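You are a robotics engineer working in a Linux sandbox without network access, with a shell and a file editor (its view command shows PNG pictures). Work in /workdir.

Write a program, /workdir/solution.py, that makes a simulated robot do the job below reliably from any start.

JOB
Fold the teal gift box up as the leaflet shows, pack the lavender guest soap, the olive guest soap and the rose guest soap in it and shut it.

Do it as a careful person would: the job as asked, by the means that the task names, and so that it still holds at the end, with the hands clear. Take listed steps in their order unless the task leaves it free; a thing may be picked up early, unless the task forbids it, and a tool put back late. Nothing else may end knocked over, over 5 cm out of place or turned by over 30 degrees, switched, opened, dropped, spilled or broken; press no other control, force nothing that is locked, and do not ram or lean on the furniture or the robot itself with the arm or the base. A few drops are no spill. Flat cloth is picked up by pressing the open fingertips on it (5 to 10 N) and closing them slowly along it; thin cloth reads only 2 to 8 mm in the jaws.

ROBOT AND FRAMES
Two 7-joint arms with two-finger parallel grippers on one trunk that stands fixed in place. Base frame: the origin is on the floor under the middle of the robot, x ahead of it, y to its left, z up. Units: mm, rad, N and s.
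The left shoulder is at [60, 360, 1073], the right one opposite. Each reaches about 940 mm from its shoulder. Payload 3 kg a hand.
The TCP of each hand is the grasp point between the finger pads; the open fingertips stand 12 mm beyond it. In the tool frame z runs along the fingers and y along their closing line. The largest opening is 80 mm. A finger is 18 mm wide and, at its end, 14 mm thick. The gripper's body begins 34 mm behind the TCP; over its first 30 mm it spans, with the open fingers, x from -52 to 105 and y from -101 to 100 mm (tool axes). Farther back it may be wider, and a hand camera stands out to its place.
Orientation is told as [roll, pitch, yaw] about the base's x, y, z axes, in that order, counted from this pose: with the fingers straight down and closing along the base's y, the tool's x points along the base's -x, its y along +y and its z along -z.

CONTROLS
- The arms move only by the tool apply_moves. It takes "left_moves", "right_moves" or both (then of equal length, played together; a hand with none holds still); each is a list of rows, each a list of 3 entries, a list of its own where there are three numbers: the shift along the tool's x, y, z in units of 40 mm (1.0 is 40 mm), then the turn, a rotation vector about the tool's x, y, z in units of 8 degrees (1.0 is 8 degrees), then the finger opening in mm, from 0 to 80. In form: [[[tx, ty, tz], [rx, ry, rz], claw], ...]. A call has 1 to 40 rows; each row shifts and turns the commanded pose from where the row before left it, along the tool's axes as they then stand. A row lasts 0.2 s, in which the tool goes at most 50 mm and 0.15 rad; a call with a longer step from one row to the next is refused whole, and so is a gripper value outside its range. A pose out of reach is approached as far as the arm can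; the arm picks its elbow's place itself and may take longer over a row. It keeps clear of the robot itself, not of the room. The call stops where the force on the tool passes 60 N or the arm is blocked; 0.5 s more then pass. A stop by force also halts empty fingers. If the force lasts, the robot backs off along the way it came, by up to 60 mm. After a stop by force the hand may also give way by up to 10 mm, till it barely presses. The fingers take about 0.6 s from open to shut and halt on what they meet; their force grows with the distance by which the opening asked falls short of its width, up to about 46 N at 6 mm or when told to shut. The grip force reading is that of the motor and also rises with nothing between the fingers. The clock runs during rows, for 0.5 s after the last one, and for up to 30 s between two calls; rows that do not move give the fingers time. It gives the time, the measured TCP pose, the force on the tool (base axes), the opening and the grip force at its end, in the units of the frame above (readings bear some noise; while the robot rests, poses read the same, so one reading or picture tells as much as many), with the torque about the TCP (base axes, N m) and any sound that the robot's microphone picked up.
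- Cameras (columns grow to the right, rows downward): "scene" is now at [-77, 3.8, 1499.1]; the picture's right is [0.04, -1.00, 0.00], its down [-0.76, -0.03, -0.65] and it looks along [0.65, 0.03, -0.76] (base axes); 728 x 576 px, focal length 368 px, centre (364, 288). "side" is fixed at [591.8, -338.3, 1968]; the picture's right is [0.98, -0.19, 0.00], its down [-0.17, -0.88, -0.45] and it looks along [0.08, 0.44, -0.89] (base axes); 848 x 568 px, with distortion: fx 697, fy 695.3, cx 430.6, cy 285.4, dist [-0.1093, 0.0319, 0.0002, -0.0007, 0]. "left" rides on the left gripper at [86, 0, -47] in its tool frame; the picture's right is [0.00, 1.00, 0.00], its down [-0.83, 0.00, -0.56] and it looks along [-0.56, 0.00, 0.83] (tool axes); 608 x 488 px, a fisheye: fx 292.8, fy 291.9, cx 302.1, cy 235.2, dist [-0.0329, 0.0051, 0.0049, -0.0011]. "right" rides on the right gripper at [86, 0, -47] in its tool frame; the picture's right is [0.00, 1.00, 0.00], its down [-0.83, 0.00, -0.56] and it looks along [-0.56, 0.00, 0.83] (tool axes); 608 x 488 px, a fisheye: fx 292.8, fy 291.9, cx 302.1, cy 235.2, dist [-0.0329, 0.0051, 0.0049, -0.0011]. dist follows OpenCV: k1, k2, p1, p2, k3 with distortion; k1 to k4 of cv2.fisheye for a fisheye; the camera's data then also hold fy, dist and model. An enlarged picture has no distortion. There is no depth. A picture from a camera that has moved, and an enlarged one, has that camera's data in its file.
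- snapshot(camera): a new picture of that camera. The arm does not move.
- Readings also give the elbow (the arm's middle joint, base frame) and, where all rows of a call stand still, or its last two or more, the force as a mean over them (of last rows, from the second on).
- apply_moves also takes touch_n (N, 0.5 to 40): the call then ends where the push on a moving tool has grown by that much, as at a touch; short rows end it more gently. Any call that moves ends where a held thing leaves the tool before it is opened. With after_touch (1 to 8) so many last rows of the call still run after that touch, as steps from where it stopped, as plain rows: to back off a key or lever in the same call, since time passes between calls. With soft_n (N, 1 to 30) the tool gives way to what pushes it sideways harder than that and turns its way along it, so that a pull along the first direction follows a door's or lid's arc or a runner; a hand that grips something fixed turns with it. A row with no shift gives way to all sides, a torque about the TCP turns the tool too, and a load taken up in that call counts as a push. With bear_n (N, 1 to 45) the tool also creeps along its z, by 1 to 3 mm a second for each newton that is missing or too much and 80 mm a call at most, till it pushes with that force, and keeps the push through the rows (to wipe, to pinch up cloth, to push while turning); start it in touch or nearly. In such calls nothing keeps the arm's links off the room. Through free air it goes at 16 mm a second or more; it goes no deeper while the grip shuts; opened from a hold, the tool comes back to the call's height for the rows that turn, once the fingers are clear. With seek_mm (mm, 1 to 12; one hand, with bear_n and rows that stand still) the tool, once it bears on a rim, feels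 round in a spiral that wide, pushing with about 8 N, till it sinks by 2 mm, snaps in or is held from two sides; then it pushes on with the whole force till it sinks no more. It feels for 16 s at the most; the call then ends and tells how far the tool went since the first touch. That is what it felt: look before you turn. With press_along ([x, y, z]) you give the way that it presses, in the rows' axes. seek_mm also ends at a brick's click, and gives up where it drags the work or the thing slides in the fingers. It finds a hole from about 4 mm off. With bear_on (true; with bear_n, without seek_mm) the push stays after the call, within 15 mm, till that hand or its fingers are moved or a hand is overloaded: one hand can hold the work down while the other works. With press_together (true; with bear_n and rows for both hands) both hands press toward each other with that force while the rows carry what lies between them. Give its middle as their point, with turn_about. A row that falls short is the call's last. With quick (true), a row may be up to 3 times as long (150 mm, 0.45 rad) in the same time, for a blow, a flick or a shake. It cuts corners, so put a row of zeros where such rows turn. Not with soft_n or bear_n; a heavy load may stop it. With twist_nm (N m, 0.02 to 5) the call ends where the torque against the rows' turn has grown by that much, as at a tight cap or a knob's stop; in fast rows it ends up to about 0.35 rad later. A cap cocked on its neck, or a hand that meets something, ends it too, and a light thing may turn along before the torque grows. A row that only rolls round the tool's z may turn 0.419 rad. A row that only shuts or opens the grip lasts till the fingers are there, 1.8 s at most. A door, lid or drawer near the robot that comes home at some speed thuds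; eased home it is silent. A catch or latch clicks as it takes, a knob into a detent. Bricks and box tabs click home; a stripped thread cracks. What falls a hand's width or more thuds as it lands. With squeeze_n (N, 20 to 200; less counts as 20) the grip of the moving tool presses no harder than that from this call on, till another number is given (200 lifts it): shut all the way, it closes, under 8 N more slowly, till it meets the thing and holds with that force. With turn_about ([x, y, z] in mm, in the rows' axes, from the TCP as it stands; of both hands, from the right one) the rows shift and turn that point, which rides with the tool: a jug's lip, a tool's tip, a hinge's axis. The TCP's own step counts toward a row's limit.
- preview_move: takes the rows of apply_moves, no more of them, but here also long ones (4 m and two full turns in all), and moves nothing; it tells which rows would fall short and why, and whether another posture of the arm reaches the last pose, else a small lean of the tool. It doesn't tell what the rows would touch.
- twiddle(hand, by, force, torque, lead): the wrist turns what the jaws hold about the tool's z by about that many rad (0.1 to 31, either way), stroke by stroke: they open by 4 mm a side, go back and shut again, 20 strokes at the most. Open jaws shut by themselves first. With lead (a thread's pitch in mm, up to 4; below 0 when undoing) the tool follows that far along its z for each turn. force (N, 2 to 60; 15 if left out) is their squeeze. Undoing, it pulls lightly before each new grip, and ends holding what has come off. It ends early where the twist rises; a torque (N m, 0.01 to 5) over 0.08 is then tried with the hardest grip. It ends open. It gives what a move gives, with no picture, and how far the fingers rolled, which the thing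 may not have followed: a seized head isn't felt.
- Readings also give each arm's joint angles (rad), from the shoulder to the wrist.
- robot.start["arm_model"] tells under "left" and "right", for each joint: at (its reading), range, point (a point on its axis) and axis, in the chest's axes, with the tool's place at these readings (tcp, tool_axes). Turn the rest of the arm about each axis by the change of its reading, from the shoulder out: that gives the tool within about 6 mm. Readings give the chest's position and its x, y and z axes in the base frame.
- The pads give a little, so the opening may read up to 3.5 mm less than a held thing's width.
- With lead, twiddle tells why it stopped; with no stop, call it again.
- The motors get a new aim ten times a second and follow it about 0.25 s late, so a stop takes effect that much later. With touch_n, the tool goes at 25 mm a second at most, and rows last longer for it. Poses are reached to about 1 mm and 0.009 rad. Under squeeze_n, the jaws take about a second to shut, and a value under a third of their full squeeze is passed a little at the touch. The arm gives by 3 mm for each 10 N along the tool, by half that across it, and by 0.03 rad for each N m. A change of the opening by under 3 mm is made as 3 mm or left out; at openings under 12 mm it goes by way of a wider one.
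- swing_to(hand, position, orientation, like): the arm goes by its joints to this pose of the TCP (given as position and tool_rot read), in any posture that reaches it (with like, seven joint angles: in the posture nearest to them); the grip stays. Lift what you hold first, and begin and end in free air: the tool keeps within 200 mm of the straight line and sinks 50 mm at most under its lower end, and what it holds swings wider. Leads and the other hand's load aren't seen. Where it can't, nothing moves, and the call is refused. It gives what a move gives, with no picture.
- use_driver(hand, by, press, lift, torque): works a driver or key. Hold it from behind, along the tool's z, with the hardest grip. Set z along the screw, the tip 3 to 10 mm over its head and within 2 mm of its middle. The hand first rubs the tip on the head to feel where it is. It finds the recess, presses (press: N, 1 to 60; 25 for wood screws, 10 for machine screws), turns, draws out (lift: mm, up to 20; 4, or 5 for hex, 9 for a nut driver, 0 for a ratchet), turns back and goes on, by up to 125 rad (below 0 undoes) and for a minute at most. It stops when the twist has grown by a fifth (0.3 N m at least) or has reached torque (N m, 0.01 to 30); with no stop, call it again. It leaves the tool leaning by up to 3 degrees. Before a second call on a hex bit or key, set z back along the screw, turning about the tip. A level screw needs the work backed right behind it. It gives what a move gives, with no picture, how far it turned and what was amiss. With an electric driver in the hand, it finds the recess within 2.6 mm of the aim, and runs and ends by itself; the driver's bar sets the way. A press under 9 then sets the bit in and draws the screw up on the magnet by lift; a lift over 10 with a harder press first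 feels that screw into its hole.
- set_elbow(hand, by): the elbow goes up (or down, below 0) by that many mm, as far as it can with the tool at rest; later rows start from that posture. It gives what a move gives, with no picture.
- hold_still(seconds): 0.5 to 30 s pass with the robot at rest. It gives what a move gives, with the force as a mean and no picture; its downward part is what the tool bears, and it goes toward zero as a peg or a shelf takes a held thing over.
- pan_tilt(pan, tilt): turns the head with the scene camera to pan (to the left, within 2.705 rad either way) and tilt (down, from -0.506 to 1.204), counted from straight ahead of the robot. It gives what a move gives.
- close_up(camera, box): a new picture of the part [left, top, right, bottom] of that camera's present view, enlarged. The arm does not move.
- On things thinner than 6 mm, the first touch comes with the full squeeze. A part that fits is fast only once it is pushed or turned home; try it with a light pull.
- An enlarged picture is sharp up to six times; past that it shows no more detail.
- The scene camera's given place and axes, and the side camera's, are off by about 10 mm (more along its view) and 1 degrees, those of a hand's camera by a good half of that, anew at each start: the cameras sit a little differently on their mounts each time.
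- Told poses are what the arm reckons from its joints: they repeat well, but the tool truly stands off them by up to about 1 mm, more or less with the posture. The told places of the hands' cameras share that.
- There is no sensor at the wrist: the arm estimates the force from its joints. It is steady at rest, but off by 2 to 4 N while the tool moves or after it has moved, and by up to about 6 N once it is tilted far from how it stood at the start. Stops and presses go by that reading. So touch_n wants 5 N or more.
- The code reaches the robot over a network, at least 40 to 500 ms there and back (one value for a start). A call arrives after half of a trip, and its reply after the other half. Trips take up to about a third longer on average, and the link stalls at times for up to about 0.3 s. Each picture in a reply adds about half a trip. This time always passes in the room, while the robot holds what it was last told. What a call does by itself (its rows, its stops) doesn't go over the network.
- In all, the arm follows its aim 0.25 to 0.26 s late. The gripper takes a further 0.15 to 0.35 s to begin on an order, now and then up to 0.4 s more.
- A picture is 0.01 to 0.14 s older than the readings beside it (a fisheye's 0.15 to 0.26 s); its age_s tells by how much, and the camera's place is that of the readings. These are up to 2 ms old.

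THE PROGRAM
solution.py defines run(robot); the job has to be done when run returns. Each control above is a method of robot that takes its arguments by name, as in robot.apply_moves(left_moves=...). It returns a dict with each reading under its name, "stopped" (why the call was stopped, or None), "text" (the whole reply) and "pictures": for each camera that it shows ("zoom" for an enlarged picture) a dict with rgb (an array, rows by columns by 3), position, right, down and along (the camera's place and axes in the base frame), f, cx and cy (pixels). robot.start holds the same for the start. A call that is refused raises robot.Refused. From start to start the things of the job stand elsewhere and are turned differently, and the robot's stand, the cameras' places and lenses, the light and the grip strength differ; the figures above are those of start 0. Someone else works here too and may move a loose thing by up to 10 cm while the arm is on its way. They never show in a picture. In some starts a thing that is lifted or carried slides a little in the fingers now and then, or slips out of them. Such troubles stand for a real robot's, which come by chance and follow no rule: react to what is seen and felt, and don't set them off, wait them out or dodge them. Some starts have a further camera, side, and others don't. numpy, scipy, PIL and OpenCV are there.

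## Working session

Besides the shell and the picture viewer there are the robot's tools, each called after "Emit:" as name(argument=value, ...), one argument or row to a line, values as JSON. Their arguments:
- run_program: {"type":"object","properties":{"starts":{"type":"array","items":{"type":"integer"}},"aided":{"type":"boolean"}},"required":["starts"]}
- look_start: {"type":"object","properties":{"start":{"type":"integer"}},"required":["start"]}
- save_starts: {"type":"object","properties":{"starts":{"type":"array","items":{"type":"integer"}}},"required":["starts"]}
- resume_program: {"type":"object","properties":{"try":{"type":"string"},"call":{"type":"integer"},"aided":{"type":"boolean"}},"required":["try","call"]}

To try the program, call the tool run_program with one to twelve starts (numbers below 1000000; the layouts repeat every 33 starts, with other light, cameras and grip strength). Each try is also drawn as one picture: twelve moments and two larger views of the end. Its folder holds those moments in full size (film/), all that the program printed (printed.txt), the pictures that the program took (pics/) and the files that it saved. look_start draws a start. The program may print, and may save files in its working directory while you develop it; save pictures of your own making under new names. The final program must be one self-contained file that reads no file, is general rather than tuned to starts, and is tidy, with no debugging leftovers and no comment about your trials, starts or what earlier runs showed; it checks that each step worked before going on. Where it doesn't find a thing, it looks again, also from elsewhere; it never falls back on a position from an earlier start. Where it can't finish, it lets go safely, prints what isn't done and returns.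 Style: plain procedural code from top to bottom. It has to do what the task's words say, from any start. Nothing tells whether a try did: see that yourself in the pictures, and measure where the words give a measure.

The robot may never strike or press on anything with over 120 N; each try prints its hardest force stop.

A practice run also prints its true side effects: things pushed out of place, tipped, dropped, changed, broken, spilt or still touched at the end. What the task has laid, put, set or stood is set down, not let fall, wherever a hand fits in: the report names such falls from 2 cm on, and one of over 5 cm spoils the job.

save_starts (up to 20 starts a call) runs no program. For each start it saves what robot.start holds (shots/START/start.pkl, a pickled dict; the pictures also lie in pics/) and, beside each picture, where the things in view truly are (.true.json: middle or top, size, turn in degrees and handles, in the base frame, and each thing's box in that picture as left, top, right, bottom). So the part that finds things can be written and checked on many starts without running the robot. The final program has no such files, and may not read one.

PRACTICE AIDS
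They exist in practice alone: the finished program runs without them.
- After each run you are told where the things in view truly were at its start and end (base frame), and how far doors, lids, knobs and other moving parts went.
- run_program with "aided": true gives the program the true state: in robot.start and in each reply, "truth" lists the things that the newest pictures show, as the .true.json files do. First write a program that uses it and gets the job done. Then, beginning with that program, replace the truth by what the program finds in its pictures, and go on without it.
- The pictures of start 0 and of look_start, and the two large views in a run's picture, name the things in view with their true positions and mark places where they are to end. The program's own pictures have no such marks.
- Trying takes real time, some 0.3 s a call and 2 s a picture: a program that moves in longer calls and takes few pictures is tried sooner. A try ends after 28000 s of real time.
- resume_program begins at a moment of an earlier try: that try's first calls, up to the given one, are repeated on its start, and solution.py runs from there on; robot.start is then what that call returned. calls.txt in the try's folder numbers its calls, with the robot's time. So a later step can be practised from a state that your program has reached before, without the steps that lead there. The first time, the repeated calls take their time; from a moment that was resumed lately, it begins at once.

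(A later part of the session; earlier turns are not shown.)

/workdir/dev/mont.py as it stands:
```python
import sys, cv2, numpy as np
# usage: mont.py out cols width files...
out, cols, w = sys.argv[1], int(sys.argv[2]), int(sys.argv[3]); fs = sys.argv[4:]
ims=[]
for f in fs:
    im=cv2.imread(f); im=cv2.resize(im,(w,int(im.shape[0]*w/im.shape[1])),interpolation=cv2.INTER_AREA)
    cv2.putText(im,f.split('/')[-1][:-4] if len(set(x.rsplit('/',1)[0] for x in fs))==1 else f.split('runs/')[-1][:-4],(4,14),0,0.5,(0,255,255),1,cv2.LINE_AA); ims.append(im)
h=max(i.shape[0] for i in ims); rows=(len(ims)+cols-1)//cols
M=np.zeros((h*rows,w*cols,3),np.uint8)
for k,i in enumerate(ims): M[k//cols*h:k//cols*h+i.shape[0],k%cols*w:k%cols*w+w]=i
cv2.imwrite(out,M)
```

Emit:
resume_program(
  try="023_start3",
  call=200,
  aided=true,
)

```text
start 3: the program ran to its end; ended at 594 s after 25 calls; force stops 0; side effects: none; picture: runs/026_start3/film.png
truly, at the start (base frame, mm): teal gift box middle [502.0, -53.0, 750.0], turned -85.0 degrees; lavender guest soap middle [589.0, -343.0, 769.0], turned 93.0 degrees; teal gift box inside top [504.0, -53.0, 751.0], turned -85.0 degrees; olive guest soap middle [517.0, -342.0, 769.0], turned 90.0 degrees; rose guest soap middle [445.0, -341.0, 769.0], turned 87.0 degrees; soap drying board middle [517.0, -342.0, 753.0], turned 90.0 degrees; hand towel middle [384.0, -671.0, 1181.0], its own corners [[267.0, -643.0, 1053.0], [495.0, -712.0, 1055.0], [499.0, -689.0, 1063.0], [273.0, -633.0, 1064.0]], 6% lying open; teal gift box front wall middle [417.0, -60.0, 750.0], turned to -0.0 degrees (shut 90.0, open 0.0); teal gift box wall top middle [389.0, -62.0, 750.0], turned to -0.0 degrees (shut 90.0, open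 0.0); teal gift box left side middle [493.0, 67.0, 750.0], turned to 0.0 degrees (shut 90.0, open 0.0); teal gift box back wall middle [588.0, -46.0, 750.0], turned to -0.0 degrees (shut 90.0, open 0.0); teal gift box left front ear middle [405.0, 60.0, 750.0], turned to -0.0 degrees (shut 90.0, open 0.0); teal gift box inner wall middle [363.0, -64.0, 750.0], turned to -0.0 degrees (shut 90.0, open 0.0); teal gift box left back ear middle [577.0, 74.0, 750.0], turned to 0.0 degrees (shut 90.0, open 0.0); teal gift box right side middle [512.0, -173.0, 750.0], turned to 0.0 degrees (shut 90.0, open 0.0); teal gift box right front ear middle [425.0, -180.0, 750.0], turned to -0.0 degrees (shut 90.0, open 0.0)
truly, at the end (base frame, mm): teal gift box middle [522.0, -29.0, 750.0], turned 0.0 degrees; lavender guest soap middle [589.0, -343.0, 769.0], turned 93.0 degrees; teal gift box inside top [522.0, -27.0, 751.0], turned 0.0 degrees; olive guest soap middle [517.0, -342.0, 769.0], turned 90.0 degrees; rose guest soap middle [445.0, -341.0, 769.0], turned 87.0 degrees; teal gift box lid flap middle [522.0, 9.0, 885.0], turned to 101.7 degrees (shut 90.0, open 0.0); teal gift box lid middle [522.0, 44.0, 841.0], turned to 56.4 degrees (shut 90.0, open 0.0); teal gift box wall top middle [522.0, -88.0, 798.0], turned to 84.2 degrees (shut 90.0, open 0.0); teal gift box right lid wing middle [611.0, 27.0, 839.0], turned to 98.1 degrees (shut 90.0, open 0.0); teal gift box front wall middle [522.0, -91.0, 774.0], turned to 89.4 degrees (shut 90.0, open 0.0); teal gift box inner wall middle [522.0, -84.0, 775.0], turned to 94.9 degrees (shut 90.0, open 0.0); teal gift box left lid wing middle [433.0, 26.0, 839.0], turned to 98.7 degrees (shut 90.0, open 0.0); teal gift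 box left front ear middle [455.0, -88.0, 774.0], turned to 89.6 degrees (shut 90.0, open 0.0); teal gift box back wall middle [522.0, 47.0, 769.0], turned to 52.2 degrees (shut 90.0, open 0.0); teal gift box right back ear middle [591.0, 30.0, 774.0], turned to 88.9 degrees (shut 90.0, open 0.0); teal gift box left back ear middle [452.0, 30.0, 774.0], turned to 88.3 degrees (shut 90.0, open 0.0)
truly, parts that move: teal gift box front wall turns from 90 (shut) to 0 (open) degrees: -0 at the start, -0 to 90.5 on the way, 89.4 at the end; teal gift box wall top turns from 90 (shut) to 0 (open) degrees: -0 at the start, -0 to 84.2 on the way, 84.2 at the end; teal gift box left side turns from 90 (shut) to 0 (open) degrees: 0 at the start, 0 to 89.1 on the way, 89.1 at the end; teal gift box back wall turns from 90 (shut) to 0 (open) degrees: -0 at the start, -0 to 90.7 on the way, 52.2 at the end; teal gift box left front ear turns from 90 (shut) to 0 (open) degrees: -0 at the start, -0 to 90 on the way, 89.6 at the end; teal gift box inner wall turns from 90 (shut) to 0 (open) degrees: -0 at the start, -0 to 94.9 on the way, 94.9 at the end; teal gift box left back ear turns from 90 (shut) to 0 (open) degrees: 0 at the start, 0 to 89.3 on the way, 88.3 at the end; teal gift box right side turns from 90 (shut) to 0 (open) degrees: 0 at the start, 0 to 89.8 on the way, 89.8 at the end
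```

```bash
cd /workdir; d=$(ls -d runs/* | tail -1); cut -c1-200 $d/log.txt; tail -1 $d/calls.txt; python3 dev/mont.py pics/a.png 3 500 $d/z*.png
```

```text
549 hold [-23.5 -48.3  55. ] F [-6.4  0.7 15.3] LS=89 RS=89 LBE=88 RBE=91 FW=90 WT=84 IW=95 BW=39 LID=-0 LW=99 FL=99 box=[521, 29, 750] 0 t0 
552 pre [ 20.2 205.   71.6] F [ 0.5  0.4 -0.5] RW=98 
562 lid 130 [ 20.    9.7 113.4] F [-2.3 -0.2  2.2] BW=90 LID=40 
565 lid 145 [20.  -1.  96.7] F [-0.4  0.8  2.3] LID=54 
567 lid 155 [20.2 -6.6 87.4] F [-3.7  6.5  9.2] FW=89 BW=91 LID=62 
568 lid 160 [20.3 -7.2 86.9] F [-7.1 12.9 20.7] RBE=93 
569 lid 165 [20.4 -7.8 86.7] F [-0.1 -1.7  1.1] RBE=92 FW=90 BW=90 LID=63 FL=102 STOP
571 lid 170 [ 19.4 -14.8  65.9] F [0.1 1.1 2.2] LID=80 FL=108 
575   short [-2.4  0.5 -5.1]
575 free [ 19.5 -15.   65.6] F [ 0.8 -0.8  2.1] LFE=90 FW=89 FL=102 
576 lid 175 [ 20.1 -16.2  60.8] F [-0.6 -1.   2.1] LID=85 box=[522, 28, 750] 0 t0 
577 lid 180 [ 20.1 -16.5  55.2] F [-0.4 -0.7  2.8] LID=90 
579 pressed [ 20.2 -16.6  51.3] F [-4.5  2.8 15.4] RS=90 BW=91 LID=93 
579 None
587   short [-0.8 -0.4 -6.4]
587 up [ 19.1 -16.4  61.5] F [ 0.2 -0.2 -0.7] BW=89 LID=85 box=[521, 27, 750] 0 t0 
589 up [ 20.3 -15.7  75.5] F [-1.1 -1.2 -0.9] LBE=89 RBE=89 BW=86 LID=76 box=[522, 22, 750] -1 t0 
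590 up [ 20.7 -15.4  89.8] F [-0.8 -0.3 -0.9] BW=84 LID=67 box=[522, 15, 750] 0 t0 
593 up [ 20.2 -15.1 159.7] F [-0.9 -0.4 -0.5] LBE=88 BW=52 LID=56 box=[522, -29, 750] 0 t0 
225 593.1 s close_up
```

View /workdir/pics/a.png

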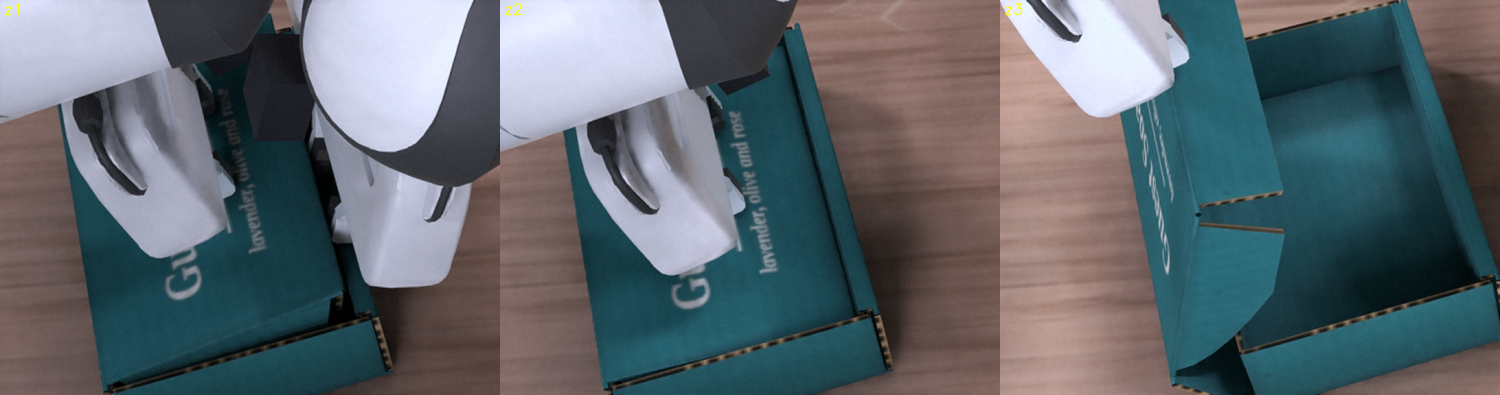

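```bash
cd /workdir; ls; ls dev runs; cat dev/lib1.py; cat dev/fold1.py
```

```text
dev
pics
runs
shots
solution.py
start0
tools_truth.py
dev:
e1.py
e10.py
e11.py
e12.py
e13.py
e14.py
e15.py
e2.py
e3.py
e4.py
e5.py
e6.py
e7.py
e8.py
e9.py
fold0.py
fold1.py
lib0.py
lib1.py
mont.py
r1.py
r2.py

runs:
002_start0
003_start0
004_start3
005_start3
006_start3
007_start3
008_start3
009_start3
010_start3
011_start3
012_start3
013_start3
013_start36
013_start69
014_start3
015_start3
016_start3
017_start3
018_start3
019_start3
020_start1
020_start10
020_start17
020_start18
020_start2
021_start3
022_start3
023_start3
024_start3
025_start3
026_start3
import numpy as np, cv2, pickle, time
from scipy.spatial.transform import Rotation as Rot
R0 = np.diag([-1.0, 1.0, -1.0])
S = {}
def rpy2R(r): return Rot.from_euler("xyz", r).as_matrix() @ R0
def R2rpy(R): return Rot.from_matrix(R @ R0.T).as_euler("xyz")
def note(r):
    if "left_position" in r: S["r"] = r
    if r.get("truth"):
        for t in r["truth"]: S.setdefault("truth", {})[t["name"].replace("teal gift box", "box")] = t
    return r
def init(robot):
    S["robot"] = robot; note(robot.start)
    if "r" not in S: note(robot.hold_still(seconds=0.5))
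    S["grip"] = {h: min(80, max(0, S["r"][h + "_gripper_width"])) for h in ("left", "right")}
def pose(h): return np.array(S["r"][h + "_position"], float), rpy2R(S["r"][h + "_tool_rot"])
def force(h): return np.array(S["r"][h + "_ft_force"], float)
def aim(h): return S.setdefault("aim", {}).get(h) or pose(h)
def log(*a):
    with open("log.txt", "a") as f: print(f"{S['r']['clock']:.0f}", *a, file=f)
def play(h, path, **kw):
    for i in range(0, len(path), 40):
        part = path[i:i + 40]
        r = note(S["robot"].apply_moves(**{h + "_moves": rows_for(h, part)}, **kw))
        extra = [l for l in r["text"].split("\n") if not l.startswith(("left_", "right_", "chest", "head", "clock", "stops so")) and "joints allow" not in l and "as much as was asked" not in l]
        if extra: log("  text:", extra, [k for k in r if not k.startswith(("left", "right", "chest", "head"))])
        err = np.linalg.norm(pose(h)[0] - part[-1][0]); short = err > 3 + 0.35 * np.linalg.norm(force(h))
        if short and not r["stopped"]: log("  short", Lv(pose(h)[0] - part[-1][0]))
        S["aim"][h] = None if r["stopped"] or short or "bear_n" in kw or "soft_n" in kw or np.linalg.norm(force(h)) < 6 and err > 1.5 else part[-1][:2]
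        if r["stopped"]: break
    return r
def sync(h): S["aim"][h] = None
def rows_for(h, path):
    p, R = aim(h); rows = []
    for q, Q, g in path:
        rows.append([(R.T @ (q - p) / 40).tolist(), (Rot.from_matrix(R.T @ Q).as_rotvec() / np.radians(8)).tolist(), float(g)])
        p, R = q, Q
    return rows
def line(p, R, q, Q, g, step=40, turn=0.13, n=None):
    q = np.array(q, float); v = Rot.from_matrix(R.T @ Q).as_rotvec()
    n = n or int(max(1, np.ceil(np.linalg.norm(q - p) / step), np.ceil(np.linalg.norm(v) / turn)))
    return [(p + (q - p) * k / n, R @ Rot.from_rotvec(v * k / n).as_matrix(), g) for k in range(1, n + 1)]
def go(h, q, Q=None, g=None, step=40, turn=0.13, **kw):
    p, R = aim(h)
    if Q is None: Q = R
    if g is None: g = S["grip"][h]
    S["grip"][h] = g
    path = line(p, R, q, Q, g, step, turn)
    return play(h, path, **kw)
def frame(z, x):
    z = np.array(z, float); z /= np.linalg.norm(z); x = np.array(x, float); x -= z * (x @ z); x /= np.linalg.norm(x)
    return np.column_stack([x, np.cross(z, x), z])
def proj(c, P):
    d = np.asarray(P, float) - c["position"]
    x, y, z = d @ c["right"], d @ c["down"], d @ c["along"]
    if c.get("model") == "fisheye":
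        r = np.hypot(x, y); t = np.arctan2(r, z); k = c["dist"]
        s = t * (1 + k[0]*t**2 + k[1]*t**4 + k[2]*t**6 + k[3]*t**8) / np.maximum(r, 1e-9)
        x, y = x * s, y * s
    else:
        x, y = x / z, y / z
        if c.get("model") == "radial":
            k = c["dist"]; r2 = x*x + y*y; s = 1 + k[0]*r2 + k[1]*r2*r2; x, y = x*s, y*s
    return np.stack([c["cx"] + c["f"] * x, c["cy"] + c.get("fy", c["f"]) * y], -1)
def snap(cam):
    r = note(S["robot"].snapshot(camera=cam)); S.setdefault("cam", {})[cam] = r["pictures"][cam]; return r["pictures"][cam]
def zoom(cam, P, half, name=None):
    c = S.get("cam", {}).get(cam) or S["robot"].start.get("pictures", {}).get(cam) or snap(cam)
    u = proj(c, P); k = c["f"] * half / np.linalg.norm(np.array(P) - c["position"])
    H, W = c["rgb"].shape[:2]
    box = [max(0, u[0] - k * W / H), max(0, u[1] - k), min(W, u[0] + k * W / H), min(H, u[1] + k)]
    z = note(S["robot"].close_up(camera=cam, box=[int(round(b)) for b in box]))["pictures"]["zoom"]
    if name: save(name, z)
    return z
def save(name, z):
    cv2.imwrite(name + ".png", z["rgb"][..., ::-1]); pickle.dump((z, {k: v for k, v in S["r"].items() if k != "pictures"}, S.get("truth")), open(name + ".pkl", "wb"))
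ABBR = {"left side":"LS","right side":"RS","left front ear":"LFE","right front ear":"RFE","left back ear":"LBE","right back ear":"RBE","front wall":"FW","wall top":"WT","inner wall":"IW","back wall":"BW","lid":"LID","left lid wing":"LW","right lid wing":"RW","lid flap":"FL"}
def angles():
    T = {t["name"].replace("teal gift box", "box"): t for t in S["r"].get("truth") or []}
    now = {a: f"{T['box '+k]['now']:.0f}" for k, a in ABBR.items() if "box " + k in T}
    if "box" in T: now["box"] = f"{[int(v) for v in T['box']['centre']]} {T['box']['yaw']:.0f} t{T['box']['tilt']}"
    old = S.setdefault("shown", {}); s = " ".join(f"{a}={v}" for a, v in now.items() if old.get(a) != v); old.update(now)
    return s
def true_box():
    T = S["truth"]; c = np.array(T["box"]["centre"]); a = np.radians(T["box"]["yaw"])
    S["B"] = (np.array([c[0], c[1], c[2] - 1.5]), Rot.from_euler("z", a).as_matrix())
def W(p): return S["B"][0] + S["B"][1] @ np.array(p, float)
def Wv(p): return S["B"][1] @ np.array(p, float)
def L(p): return S["B"][1].T @ (np.array(p, float) - S["B"][0])
def Lv(p): return S["B"][1].T @ np.array(p, float)
def rep(tag, h, pt=(0, 0, 12)):
    p, R = pose(h)
    snd = [l for l in S["r"]["text"].split("\n") if "sound" in l.lower() or "click" in l.lower()]
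    log(tag, np.round(L(p + R @ np.array(pt, float)), 1), "F", np.round(Lv(force(h)), 1), angles(), "STOP" if S["r"]["stopped"] else "")
np.set_printoptions(suppress=True, precision=1, linewidth=200)
TIP = np.array([0, 0, 12.0])
def att(cam, lx=0, ly=0):
    """box-frame attitude: camera heading (deg from box +x), lean of the wrist toward box x / y (deg)"""
    z = -np.array([np.tan(np.radians(lx)), np.tan(np.radians(ly)), 1.0])
    return frame(z, [np.cos(np.radians(cam)), np.sin(np.radians(cam)), 0])
def tip(h, p, A=None, g=None, pt=TIP, **kw):
    Q = aim(h)[1] if A is None else S["B"][1] @ A
    return go(h, W(p) - Q @ np.array(pt, float), Q, g, **kw)
def tips(h, pts, A, g=None, pt=TIP, step=8, **kw):
    p, R = aim(h); path = []
    if g is None: g = S["grip"][h]
    S["grip"][h] = g
    for k, q in enumerate(pts):
        Q = S["B"][1] @ (A[k] if isinstance(A, list) else A)
        q = W(q) - Q @ np.array(pt, float)
        path += line(p, R, q, Q, g, step); p, R = q, Q
    return play(h, path, **kw)
def at(h, pt=TIP):
    p, R = pose(h); return L(p + R @ np.array(pt, float))
def bear(h, n):
    sync(h)
    return note(S["robot"].apply_moves(**{h + "_moves": [[[0,0,0],[0,0,0],S["grip"][h]]]*5}, bear_n=n, bear_on=True, press_along=(pose(h)[1].T@[0,0,-1]).tolist()))
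def hold(h, x, y, A, g, n=25, zt=70):
    tips(h, [[*at(h)[:2], max(zt, at(h)[2])], [x, y, zt], [x, y, 12]], A, g, step=30)
    tip(h, [x, y, 0], A, touch_n=6); bear(h, n); rep("hold", h)
Z = np.array([0, 0, 1.0])
HAND = {-1: "left", 1: "right"}
def out_att(s, lean=12, ly=0): return att(0 if s > 0 else 180, s * lean, ly)
def wait(t): return note(S["robot"].hold_still(seconds=t))
def up(h, z=90): tips(h, [[*at(h)[:2], z]], S["B"][1].T @ aim(h)[1], step=20)
def still(h, k=5): return {h + "_moves": [[[0, 0, 0], [0, 0, 0], S["grip"][h]]] * k}
def lift(h, A, E, hinge, n, rad, top, name, g=0, push=12):
    n = np.array([*n, 0.0]); c = np.array([*hinge, 0.0]); e = c + rad * n
    tips(h, [e + 6 * n + 90 * Z, e + 6 * n + 6 * Z], A, g, E, step=30)
    tip(h, e + 6 * n - 5 * Z, A, pt=E, touch_n=5, step=1); rep(name + " table", h, E)
    sync(h); note(S["robot"].apply_moves(**still(h, 6), bear_n=push, press_along=(pose(h)[1].T @ Wv(-n)).tolist()))
    p0 = at(h, E); rep(" edge", h, E)
    tips(h, [p0 - n * rad * (1 - np.cos(a)) + Z * rad * np.sin(a) for a in np.radians(np.arange(3, top + 1, 3))], S["B"][1].T @ pose(h)[1], pt=E, step=4); rep(" arc", h, E)
    tips(h, [at(h, E) + 30 * n], A, pt=E); sync(h); rep(" off", h, E)
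    return p0
def sweep(h, A, E, c, n, rad, amax, t):
    pts = [c + (rad + 8) * n + 2 * Z]
    for d in np.arange(10, amax + 1, 5):
        a = np.radians(d); r = np.interp(d, [70, 90, 110], [rad, rad - 8, rad - 12]); dz = np.interp(d, [70, 90], [8, 0])
        u = r * np.cos(a) + 1.5 * np.sin(a) - np.interp(d, [0, 70, 130, 170], [3, 0, 0, 6])
        pts.append(c + n * u + Z * max(2, 1.5 + r * np.sin(a) - 1.5 * np.cos(a) - dz))
    tips(h, pts, A, pt=E, step=5, touch_n=14); rep(" over", h, E)
    wait(t); up(h); rep(" rest", h)
def crease(h, A, hinge, n, rad, amax, t, name, g=0):
    n3 = np.array([*n, 0.0]); c = np.array([*hinge, 0.0])
    E = (*(-np.round(A.T @ n3)[:2] * [8.7, 13]), 12)
    p0 = lift(h, A, E, hinge, n, rad, 45, name, g)
    sweep(h, A, E, c + n3 * ((p0 - c) @ n3 - rad), n3, rad, amax, t)
```

```bash
cd /workdir; cat dev/fold0.py; cat dev/e7.py; cat dev/e10.py; cat dev/e14.py; cat dev/e15.py
```

```text
Z = np.array([0, 0, 1.0])
HAND = {-1: "left", 1: "right"}
def out_att(s, lean=12, ly=0): return att(0 if s > 0 else 180, s * lean, ly)
def wait(t): return note(S["robot"].hold_still(seconds=t))
def up(h, z=90):
    sync(h); tips(h, [[*at(h)[:2], z]], S["B"][1].T @ aim(h)[1], step=20); sync(h)
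def edge_lift(h, A, edge, n, rad, top, name):
    n = np.array([*n, 0.0]); e = np.array([*edge, 0.0])
    E = (0, -13 * np.sign(A[:, 1] @ n), 12)
    tips(h, [e + 8 * n + 90 * Z, e + 8 * n + 6 * Z], A, 0, E, step=30)
    tip(h, e + 8 * n - 5 * Z, A, pt=E, touch_n=5, step=1)
    z0 = at(h, E)[2] + 0.7
    tips(h, [e + 8 * n + (z0 + 1) * Z, e + 5 * n + z0 * Z], A, pt=E)
    tip(h, e - 6 * n + z0 * Z, A, pt=E, touch_n=5, step=1); p0 = at(h, E); rep(name + " edge", h, E)
    tips(h, [[*(p0 - n * (rad * (1 - np.cos(a)) + 2.5))[:2], z0 + rad * np.sin(a)] for a in np.radians([0, 0, *np.arange(3, top + 1, 3)])], A, pt=E, step=2); rep(" arc", h, E)
    tips(h, [at(h, E) + 25 * n], A, pt=E); rep(" off", h, E)
def flap_up(s, x0, y, rad, amax, t, name, r):
    h = HAND[s]
    edge_lift(h, att(270), (s * (x0 + rad), y), (s, 0), rad, 42, name)
    A = out_att(s); E = (-8.7, 0, 12)
    P = lambda t, r, dz=0: [s*(x0 + r*np.cos(t) + 1.5*np.sin(t)), y, 1.5 + r*np.sin(t) - 1.5*np.cos(t) - dz]
    pts = [[s*(x0+rad+15), y, 30], [s*(x0+rad+6), y, 5.5]] + [P(t, rad - 2, 9) for t in np.radians(np.arange(20, 61, 5))] + [P(t, r) for t in np.radians(np.arange(70, amax + 1, 5))]
    tips(h, pts, A, pt=E, step=4); rep(" over", h, E)
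    wait(t); up(h); rep(" rest", h)
def ear(s, f, amax, t):
    h = HAND[s]
    def key(d, g):
        a = np.radians(d); yaw = np.interp(d, [10, 60], [28, 8])
        A = att((0 if s > 0 else 180) - s * f * yaw, s * np.interp(d, [110, 140], [12, 5]))
        r = np.interp(d, [90, 91, 120, 170], [46, 28.6, 28.6, 60])
        off = 1.5 + np.interp(d, [130, 160, 180], [0, 3, 3])
        corner = np.array([s * (100 - r * np.sin(a)), f * (58.2 + r * np.cos(a)), 13]) + off * np.array([s * np.cos(a), f * np.sin(a), 0])
        E = np.array([-8.7 if d <= 90 else 8.7, g / 2 * np.sign(A[1, 1] * f), 0])
        c = corner - A @ E; c[2] = np.interp(d, [30, 60, 120, 150], [13, 17, 17, 11])
        return c, A
    def sweep(ds, g, **kw):
        k = [key(d, g) for d in ds]
        tips(h, [c for c, A in k], [A for c, A in k], g, step=5, **kw); rep(f"ear {s} {f} {ds[-1]}", h)
    c, A = key(-10, 80)
    tips(h, [c + [s * 15, 0, 75], c + [s * 12, 0, 48]], A, 80, step=25)
    tips(h, [c], A, touch_n=10); rep("down", h)
    sweep(range(0, 61, 10), 80, touch_n=12)
    tips(h, [key(60, 80)[0]], key(60, 80)[1], 40)
    sweep(range(90, 131, 10), 40, touch_n=12)
    if amax > 130: sweep(range(140, amax + 1, 10), 40, touch_n=12)
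    if t: wait(t)
    sweep(range(amax, 109, -10), 40); up(h); rep(" rest", h)
def tray_a():
    tip("left", [-180, 0, 100], att(270), 0)
    tip("right", [50, 0, 150], att(0, 12), 50)
    snap("scene"); true_box()
    hold("right", 50, 0, out_att(1), 50, 22)
    flap_up(-1, 96.5, 0, 48, 130, 6, "LS", 38)
    up("right"); tip("right", [170, 0, 90], att(270), 0); true_box()
    hold("left", -50, 0, out_att(-1), 50, 22)
    flap_up(1, 96.5, 0, 48, 130, 6, "RS", 38)
    ear(1, 1, 160, 5); ear(1, -1, 130, 0)
    up("left"); tip("left", [-150, 0, 90]); true_box()
    hold("right", 22, 0, out_att(1), 40, 18)
    ear(-1, 1, 150, 5); ear(-1, -1, 130, 0)
    up("right"); tip("right", [200, -150, 150]); tip("left", [-200, 50, 150]); true_box()
    zoom("scene", W([0, 0, 20]), 150, "z1"); rep("end", "left")

def front():
    hold("left", -8, 98, out_att(-1, 10), 80, 25)
    h = "right"
    edge_lift(h, att(0), (20, -162.3), (0, -1), 101, 24, "FW")
    A = att(0, 8, -10); g = 38
    E = (0, (g / 2 + 13) * np.sign(A[1, 1]), 12)
    pts = [[54, -180, 40], [54, -172, 14]]
    tips(h, pts, A, 0, (0, 13 * np.sign(A[1, 1]), 12), step=15); rep("pre", h)
    E0 = (0, 13 * np.sign(A[1, 1]), 12)
    pts = [[54, -170, 7.5]] + [[54, -61.6 - 101 * np.cos(a), 1.5 + 101 * np.sin(a) - 9] for a in np.radians(np.arange(9, 50, 4))]
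    tips(h, pts, A, 0, E0, step=5, touch_n=20); rep("A1", h, E0)
    pts = [[54, -61.6 - 88 * np.cos(a) - 1.5, 1.5 + 88 * np.sin(a)] for a in np.radians(np.arange(55, 71, 5))]
    tips(h, pts, att(0, 8), 0, E0, step=5, touch_n=20); rep("A2", h, E0)
    A = att(0, 8)
    tips(h, [pts[-1]], A, g, E0); rep("open", h, E)
    for aa in ((0,), (15, 30), (45, 60), (70, 80, 86)):
        tips(h, [[54, -58 + 38 * np.sin(a), 51 + 38 * np.cos(a)] for a in np.radians(aa)], A, g, E, step=5, touch_n=20); rep("B", h, E)
    zoom("scene", W([0, -50, 30]), 120, "z2")
    for z in (42, 28, 14):
        tips(h, [[54, -20, z]], A, g, E, step=5, touch_n=25); rep("C", h, E)
    up("left"); tip("left", [-200, 50, 150])
    for g, y in ((28, -53), (18, -55), (12, -57), (0, -58)):
        tips(h, [[54, y, 14]] * 4, A, g); rep(f"pinch {S['r'][h + '_gripper_width']} {S['r'][h + '_grasp_force']}", h)
        print([k for k in S["r"] if not k.startswith(("left", "right", "chest", "head"))])
    tips(h, [[54, y, 14]], A, 30); up(h); tip(h, [200, -150, 150]); rep("end", h)
    zoom("scene", W([0, 0, 30]), 120, "z3")
def drag(h, x, y, A, g, shift, turn, n=12):
    hold(h, x, y, A, g, n, 90)
    p, R = pose(h); Q = Rot.from_euler("z", turn, degrees=True).as_matrix()
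    c = W([0, 0, 0]); path = []
    N = int(max(np.linalg.norm(shift) / 10, abs(turn) / 5, 1)) + 1
    for k in range(1, N + 1):
        Q = Rot.from_euler("z", turn * k / N, degrees=True).as_matrix()
        path.append((c + Q @ (p - c) + np.array([*shift, 0]) * k / N, Q @ R, g))
    play(h, path, bear_n=n); rep("dragged", h); up(h); snap("scene"); true_box(); rep("after", h)
def front():
    hold("left", -8, 98, out_att(-1, 10), 80, 25, 100)
    h = "right"; A = att(0); sg = np.sign(A[1, 1]); E = (0, 13 * sg, 12); x = 54
    tips(h, [[x, -173, 90], [x, -173, 6]], A, 0, E, step=30)
    tip(h, [x, -173, -5], A, pt=E, touch_n=5, step=1)
    z0 = at(h, E)[2] + 0.7
    tips(h, [[x, -173, z0 + 1.5]], A, pt=E); tips(h, [[x, -170, z0]], A, pt=E)
    tip(h, [x, -159, z0], A, pt=E, touch_n=5, step=1); p0 = at(h, E); rep("edge", h, E)
    def P(t):
        a, c = np.radians(28 * t), np.radians(56 * t)
        return [x, p0[1] + 2 + 48 * (1 - np.cos(a)) + 53 * (1 - np.cos(a + c)), z0 + 48 * np.sin(a) + 53 * np.sin(a + c)]
    for ts in ((0, 0, *np.arange(0.03, 0.31, 0.03)), np.arange(0.35, 0.61, 0.05), np.arange(0.65, 0.81, 0.05), np.arange(0.85, 1.01, 0.05)):
        tips(h, [P(t) for t in ts], A, pt=E, step=3); rep(" arc", h, E)
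    tips(h, [[x, -180, at(h, E)[2] - 20]], A, pt=E); rep(" off", h, E)
    A = att(0, 10); x = 66
    tips(h, [[x, -175, 6]], A, pt=E)
    for q in (-160, 6), (-140, 25), (-110, 55), (-85, 75):
        tips(h, [[x, *q]], A, 0, E, step=5, touch_n=15); rep("A", h, E)
    g = 38; tips(h, [[x, -104, 75]], A, 0, E); E = (0, (g / 2 + 13) * sg, 12)
    for q in (-85, 75), (-60, 84), (-40, 82), (-25, 70), (-20, 52):
        tips(h, [[x, *q]], A, g, E, step=5, touch_n=15); rep("B", h, E)
    zoom("scene", W([0, -50, 30]), 120, "z2")
    for z in (42, 28, 14):
        tips(h, [[x, -20, z]], A, g, E, step=5, touch_n=25); rep("C", h, E)
    up("left"); tip("left", [-200, 50, 150])
    for g, y in ((28, -53), (18, -55), (12, -57), (0, -58)):
        tips(h, [[x, y, 14]] * 4, A, g); rep(f"pinch {S['r'][h + '_gripper_width']} {S['r'][h + '_grasp_force']}", h)
    tips(h, [[x, y, 14]], A, 30); up(h); tip(h, [200, -100, 150]); rep("end", h)
    zoom("scene", W([0, 0, 30]), 120, "z3")
def run(robot):
    init(robot); snap("scene"); true_box(); log(S["truth"]["box inner wall"], S["truth"]["box"])
    drag("left", 0, 0, att(180), 80, Wv([0, 50, 0])[:2], -10)
    front()
def run(robot):
    init(robot); snap("scene"); true_box(); h = "right"; A = att(0, 10); x = 66
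    def st(t): rep(f"{t} {S['r'][h + '_gripper_width']} {S['r'][h + '_grasp_force']}", h)
    tips(h, [[x, at(h)[1], 14]], A, 0); st("pinch"); true_box()
    B = out_att(-1, 5); y = at(h)[1]
    tips("left", [[-40, y, 120], [-40, y, 60]], B, 0, step=30); tip("left", [-40, y, 45], B, touch_n=6, step=1.5); rep("top", "left")
    bear("left", 25); rep("bear", "left")
    tips(h, [at(h)], A, 30); st("open"); rep("left", "left")
    up(h); up("left"); tip("left", [-200, 50, 150]); true_box(); A = att(0)
    tips(h, [[0, -58, 90], [0, -58, 30]], A, 40); tips(h, [[0, -58, 30]], A, 0); st("grip")
    tips(h, [[-50, -135, 30]], A, 0); rep("pulled", h); tips(h, [at(h)], A, 40); up(h); tip(h, [200, 0, 150]); snap("scene"); true_box()
    hold("left", -65, 175, out_att(-1), 50, 25, 100)
    crease("right", att(270), (92, 182), (1, 0), 40, 170, 5, "RW"); snap("right")
    up("left"); tip("left", [-200, 180, 100], att(270), 0)
    hold("right", 65, 175, out_att(1), 50, 25, 100); snap("left")
    crease("left", att(270), (-92, 182), (-1, 0), 40, 170, 5, "LW")
    up("right"); tip("right", [200, 250, 100], att(0), 0)
    hold("left", -10, 124, att(270, 0, -14), 80, 25, 100); snap("right")
    crease("right", att(0), (40, 222.7), (0, 1), 40, 178, 5, "FL")
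    up("left"); tip("right", [250, 50, 150]); tip("left", [-250, 50, 150])
    zoom("scene", W([0, 160, 20]), 110, "z1"); rep("end", h)
def carry(h, frames, **kw):
    p, R = aim(h); c0, B0 = S["B"]; lp, lR = B0.T @ (p - c0), B0.T @ R
    r = play(h, [(c + B @ lp, B @ lR, S["grip"][h]) for c, B in frames], **kw); S["B"] = frames[-1]; return r
def slide(h, xy, yaw):
    c0, B0 = S["B"]
    return carry(h, [(c, B) for c, B, _ in line(c0, B0, [*xy, c0[2]], Rot.from_euler("z", yaw, degrees=True).as_matrix(), 0, 15, 0.08)])
def tilt(h, deg):
    c0, B0 = S["B"]; k = np.array([0, 61.7, 1.5]); fr = []
    for a in np.linspace(0, deg, int(abs(deg) / 4) + 2)[1:]:
        B = B0 @ Rot.from_euler("x", -a, degrees=True).as_matrix(); fr.append((c0 + B0 @ k - B @ k, B))
    return carry(h, fr)
def run(robot):
    init(robot); snap("scene"); true_box()
    hold("left", -12, 143, out_att(-1, 8), 36, 30, 100)
    A = att(0, 8); E = (0, -13 * np.sign(A[1, 1]), 12)
    tips("right", [[60, 275, 100]], A, 0, E, step=30); snap("right")
    sweep("right", A, E, np.array([60, 222.7, 0]), np.array([0, 1., 0]), 40, 180, 5)
    up("left"); tip("right", [250, 50, 150]); true_box(); h = "left"; A = att(180)
    tips(h, [[0, -58, 100], [0, -58, 30]], A, 40, step=25); tips(h, [[0, -58, 30]], A, 0)
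    slide(h, (520, 30), 0); rep("slid", h); log(S["r"]["left_joint angles"]); snap("scene")
    for d in (45, 45): tilt(h, d); rep("tilt", h); log(S["r"]["left_joint angles"])
    snap("scene"); wait(5); tilt(h, -90); rep("back", h)
    tips(h, [at(h)], A, 40); up(h); tip(h, [0, -58, 200]); tip(h, [0, 300, 200], att(90, 0, 15), 0); save("z1", snap("scene")); rep("end", h)
def run(robot):
    init(robot); snap("scene"); true_box()
    h = "right"; B = att(270, 0, -22); E = (-8.7, 0, 12)
    tips(h, [[-25, -100, 150], [-25, -49, 66]], B, 30, E, step=30); tip(h, [-25, -49, 40], B, pt=E, touch_n=6, step=2); bear(h, 15); rep("hold", h, E); snap("right")
    h = "left"; E = (-8.7, 0, 12); g = 40; x = 20
    tips(h, [[x, 260, 110], [x, 205, 72]], att(90, 0, 28), g, E, step=25); rep("pre", h, E)
    def P(d):
        a = np.radians(d); r = np.interp(d, [100, 140], [92, 78]); off = 1.5 + 17.4 * max(0, np.sin(np.radians(d - 165)))
        return [x, 61.7 + 140 * np.cos(a) + 1.5 * np.sin(a), 1.5 + 140 * np.sin(a)] if d <= 90 else [x, 61.7 + r * np.cos(a) + off * np.sin(a), 49.5 + r * np.sin(a) - off * np.cos(a)]
    def arc(ds):
        tips(h, [P(d) for d in ds], [att(90, 0, np.interp(d, [60, 150], [28, 15])) for d in ds], g, E, step=8, touch_n=15); rep(f"lid {ds[-1]}", h, E)
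    arc(range(35, 135, 5)); snap("scene")
    for a in (145, 155, 160, 165, 170, 175, 180):
        arc([a])
        if a == 170: zoom("scene", W([0, 0, 40]), 100, "z1"); sync("right"); tips("right", [at("right") + [0, -3, 10], [0, -200, 100]], B, step=20); rep("free", h, E)
    bear(h, 15); rep("pressed", h, E); log(S["r"].get("heard"))
    wait(5); zoom("scene", W([0, 0, 40]), 100, "z2")
    for z in (68, 75, 90, 160): tips(h, [[x, -16, z]], att(90, 0, 15), g, E); rep("up", h, E)
    zoom("scene", W([0, 0, 40]), 100, "z3")
```

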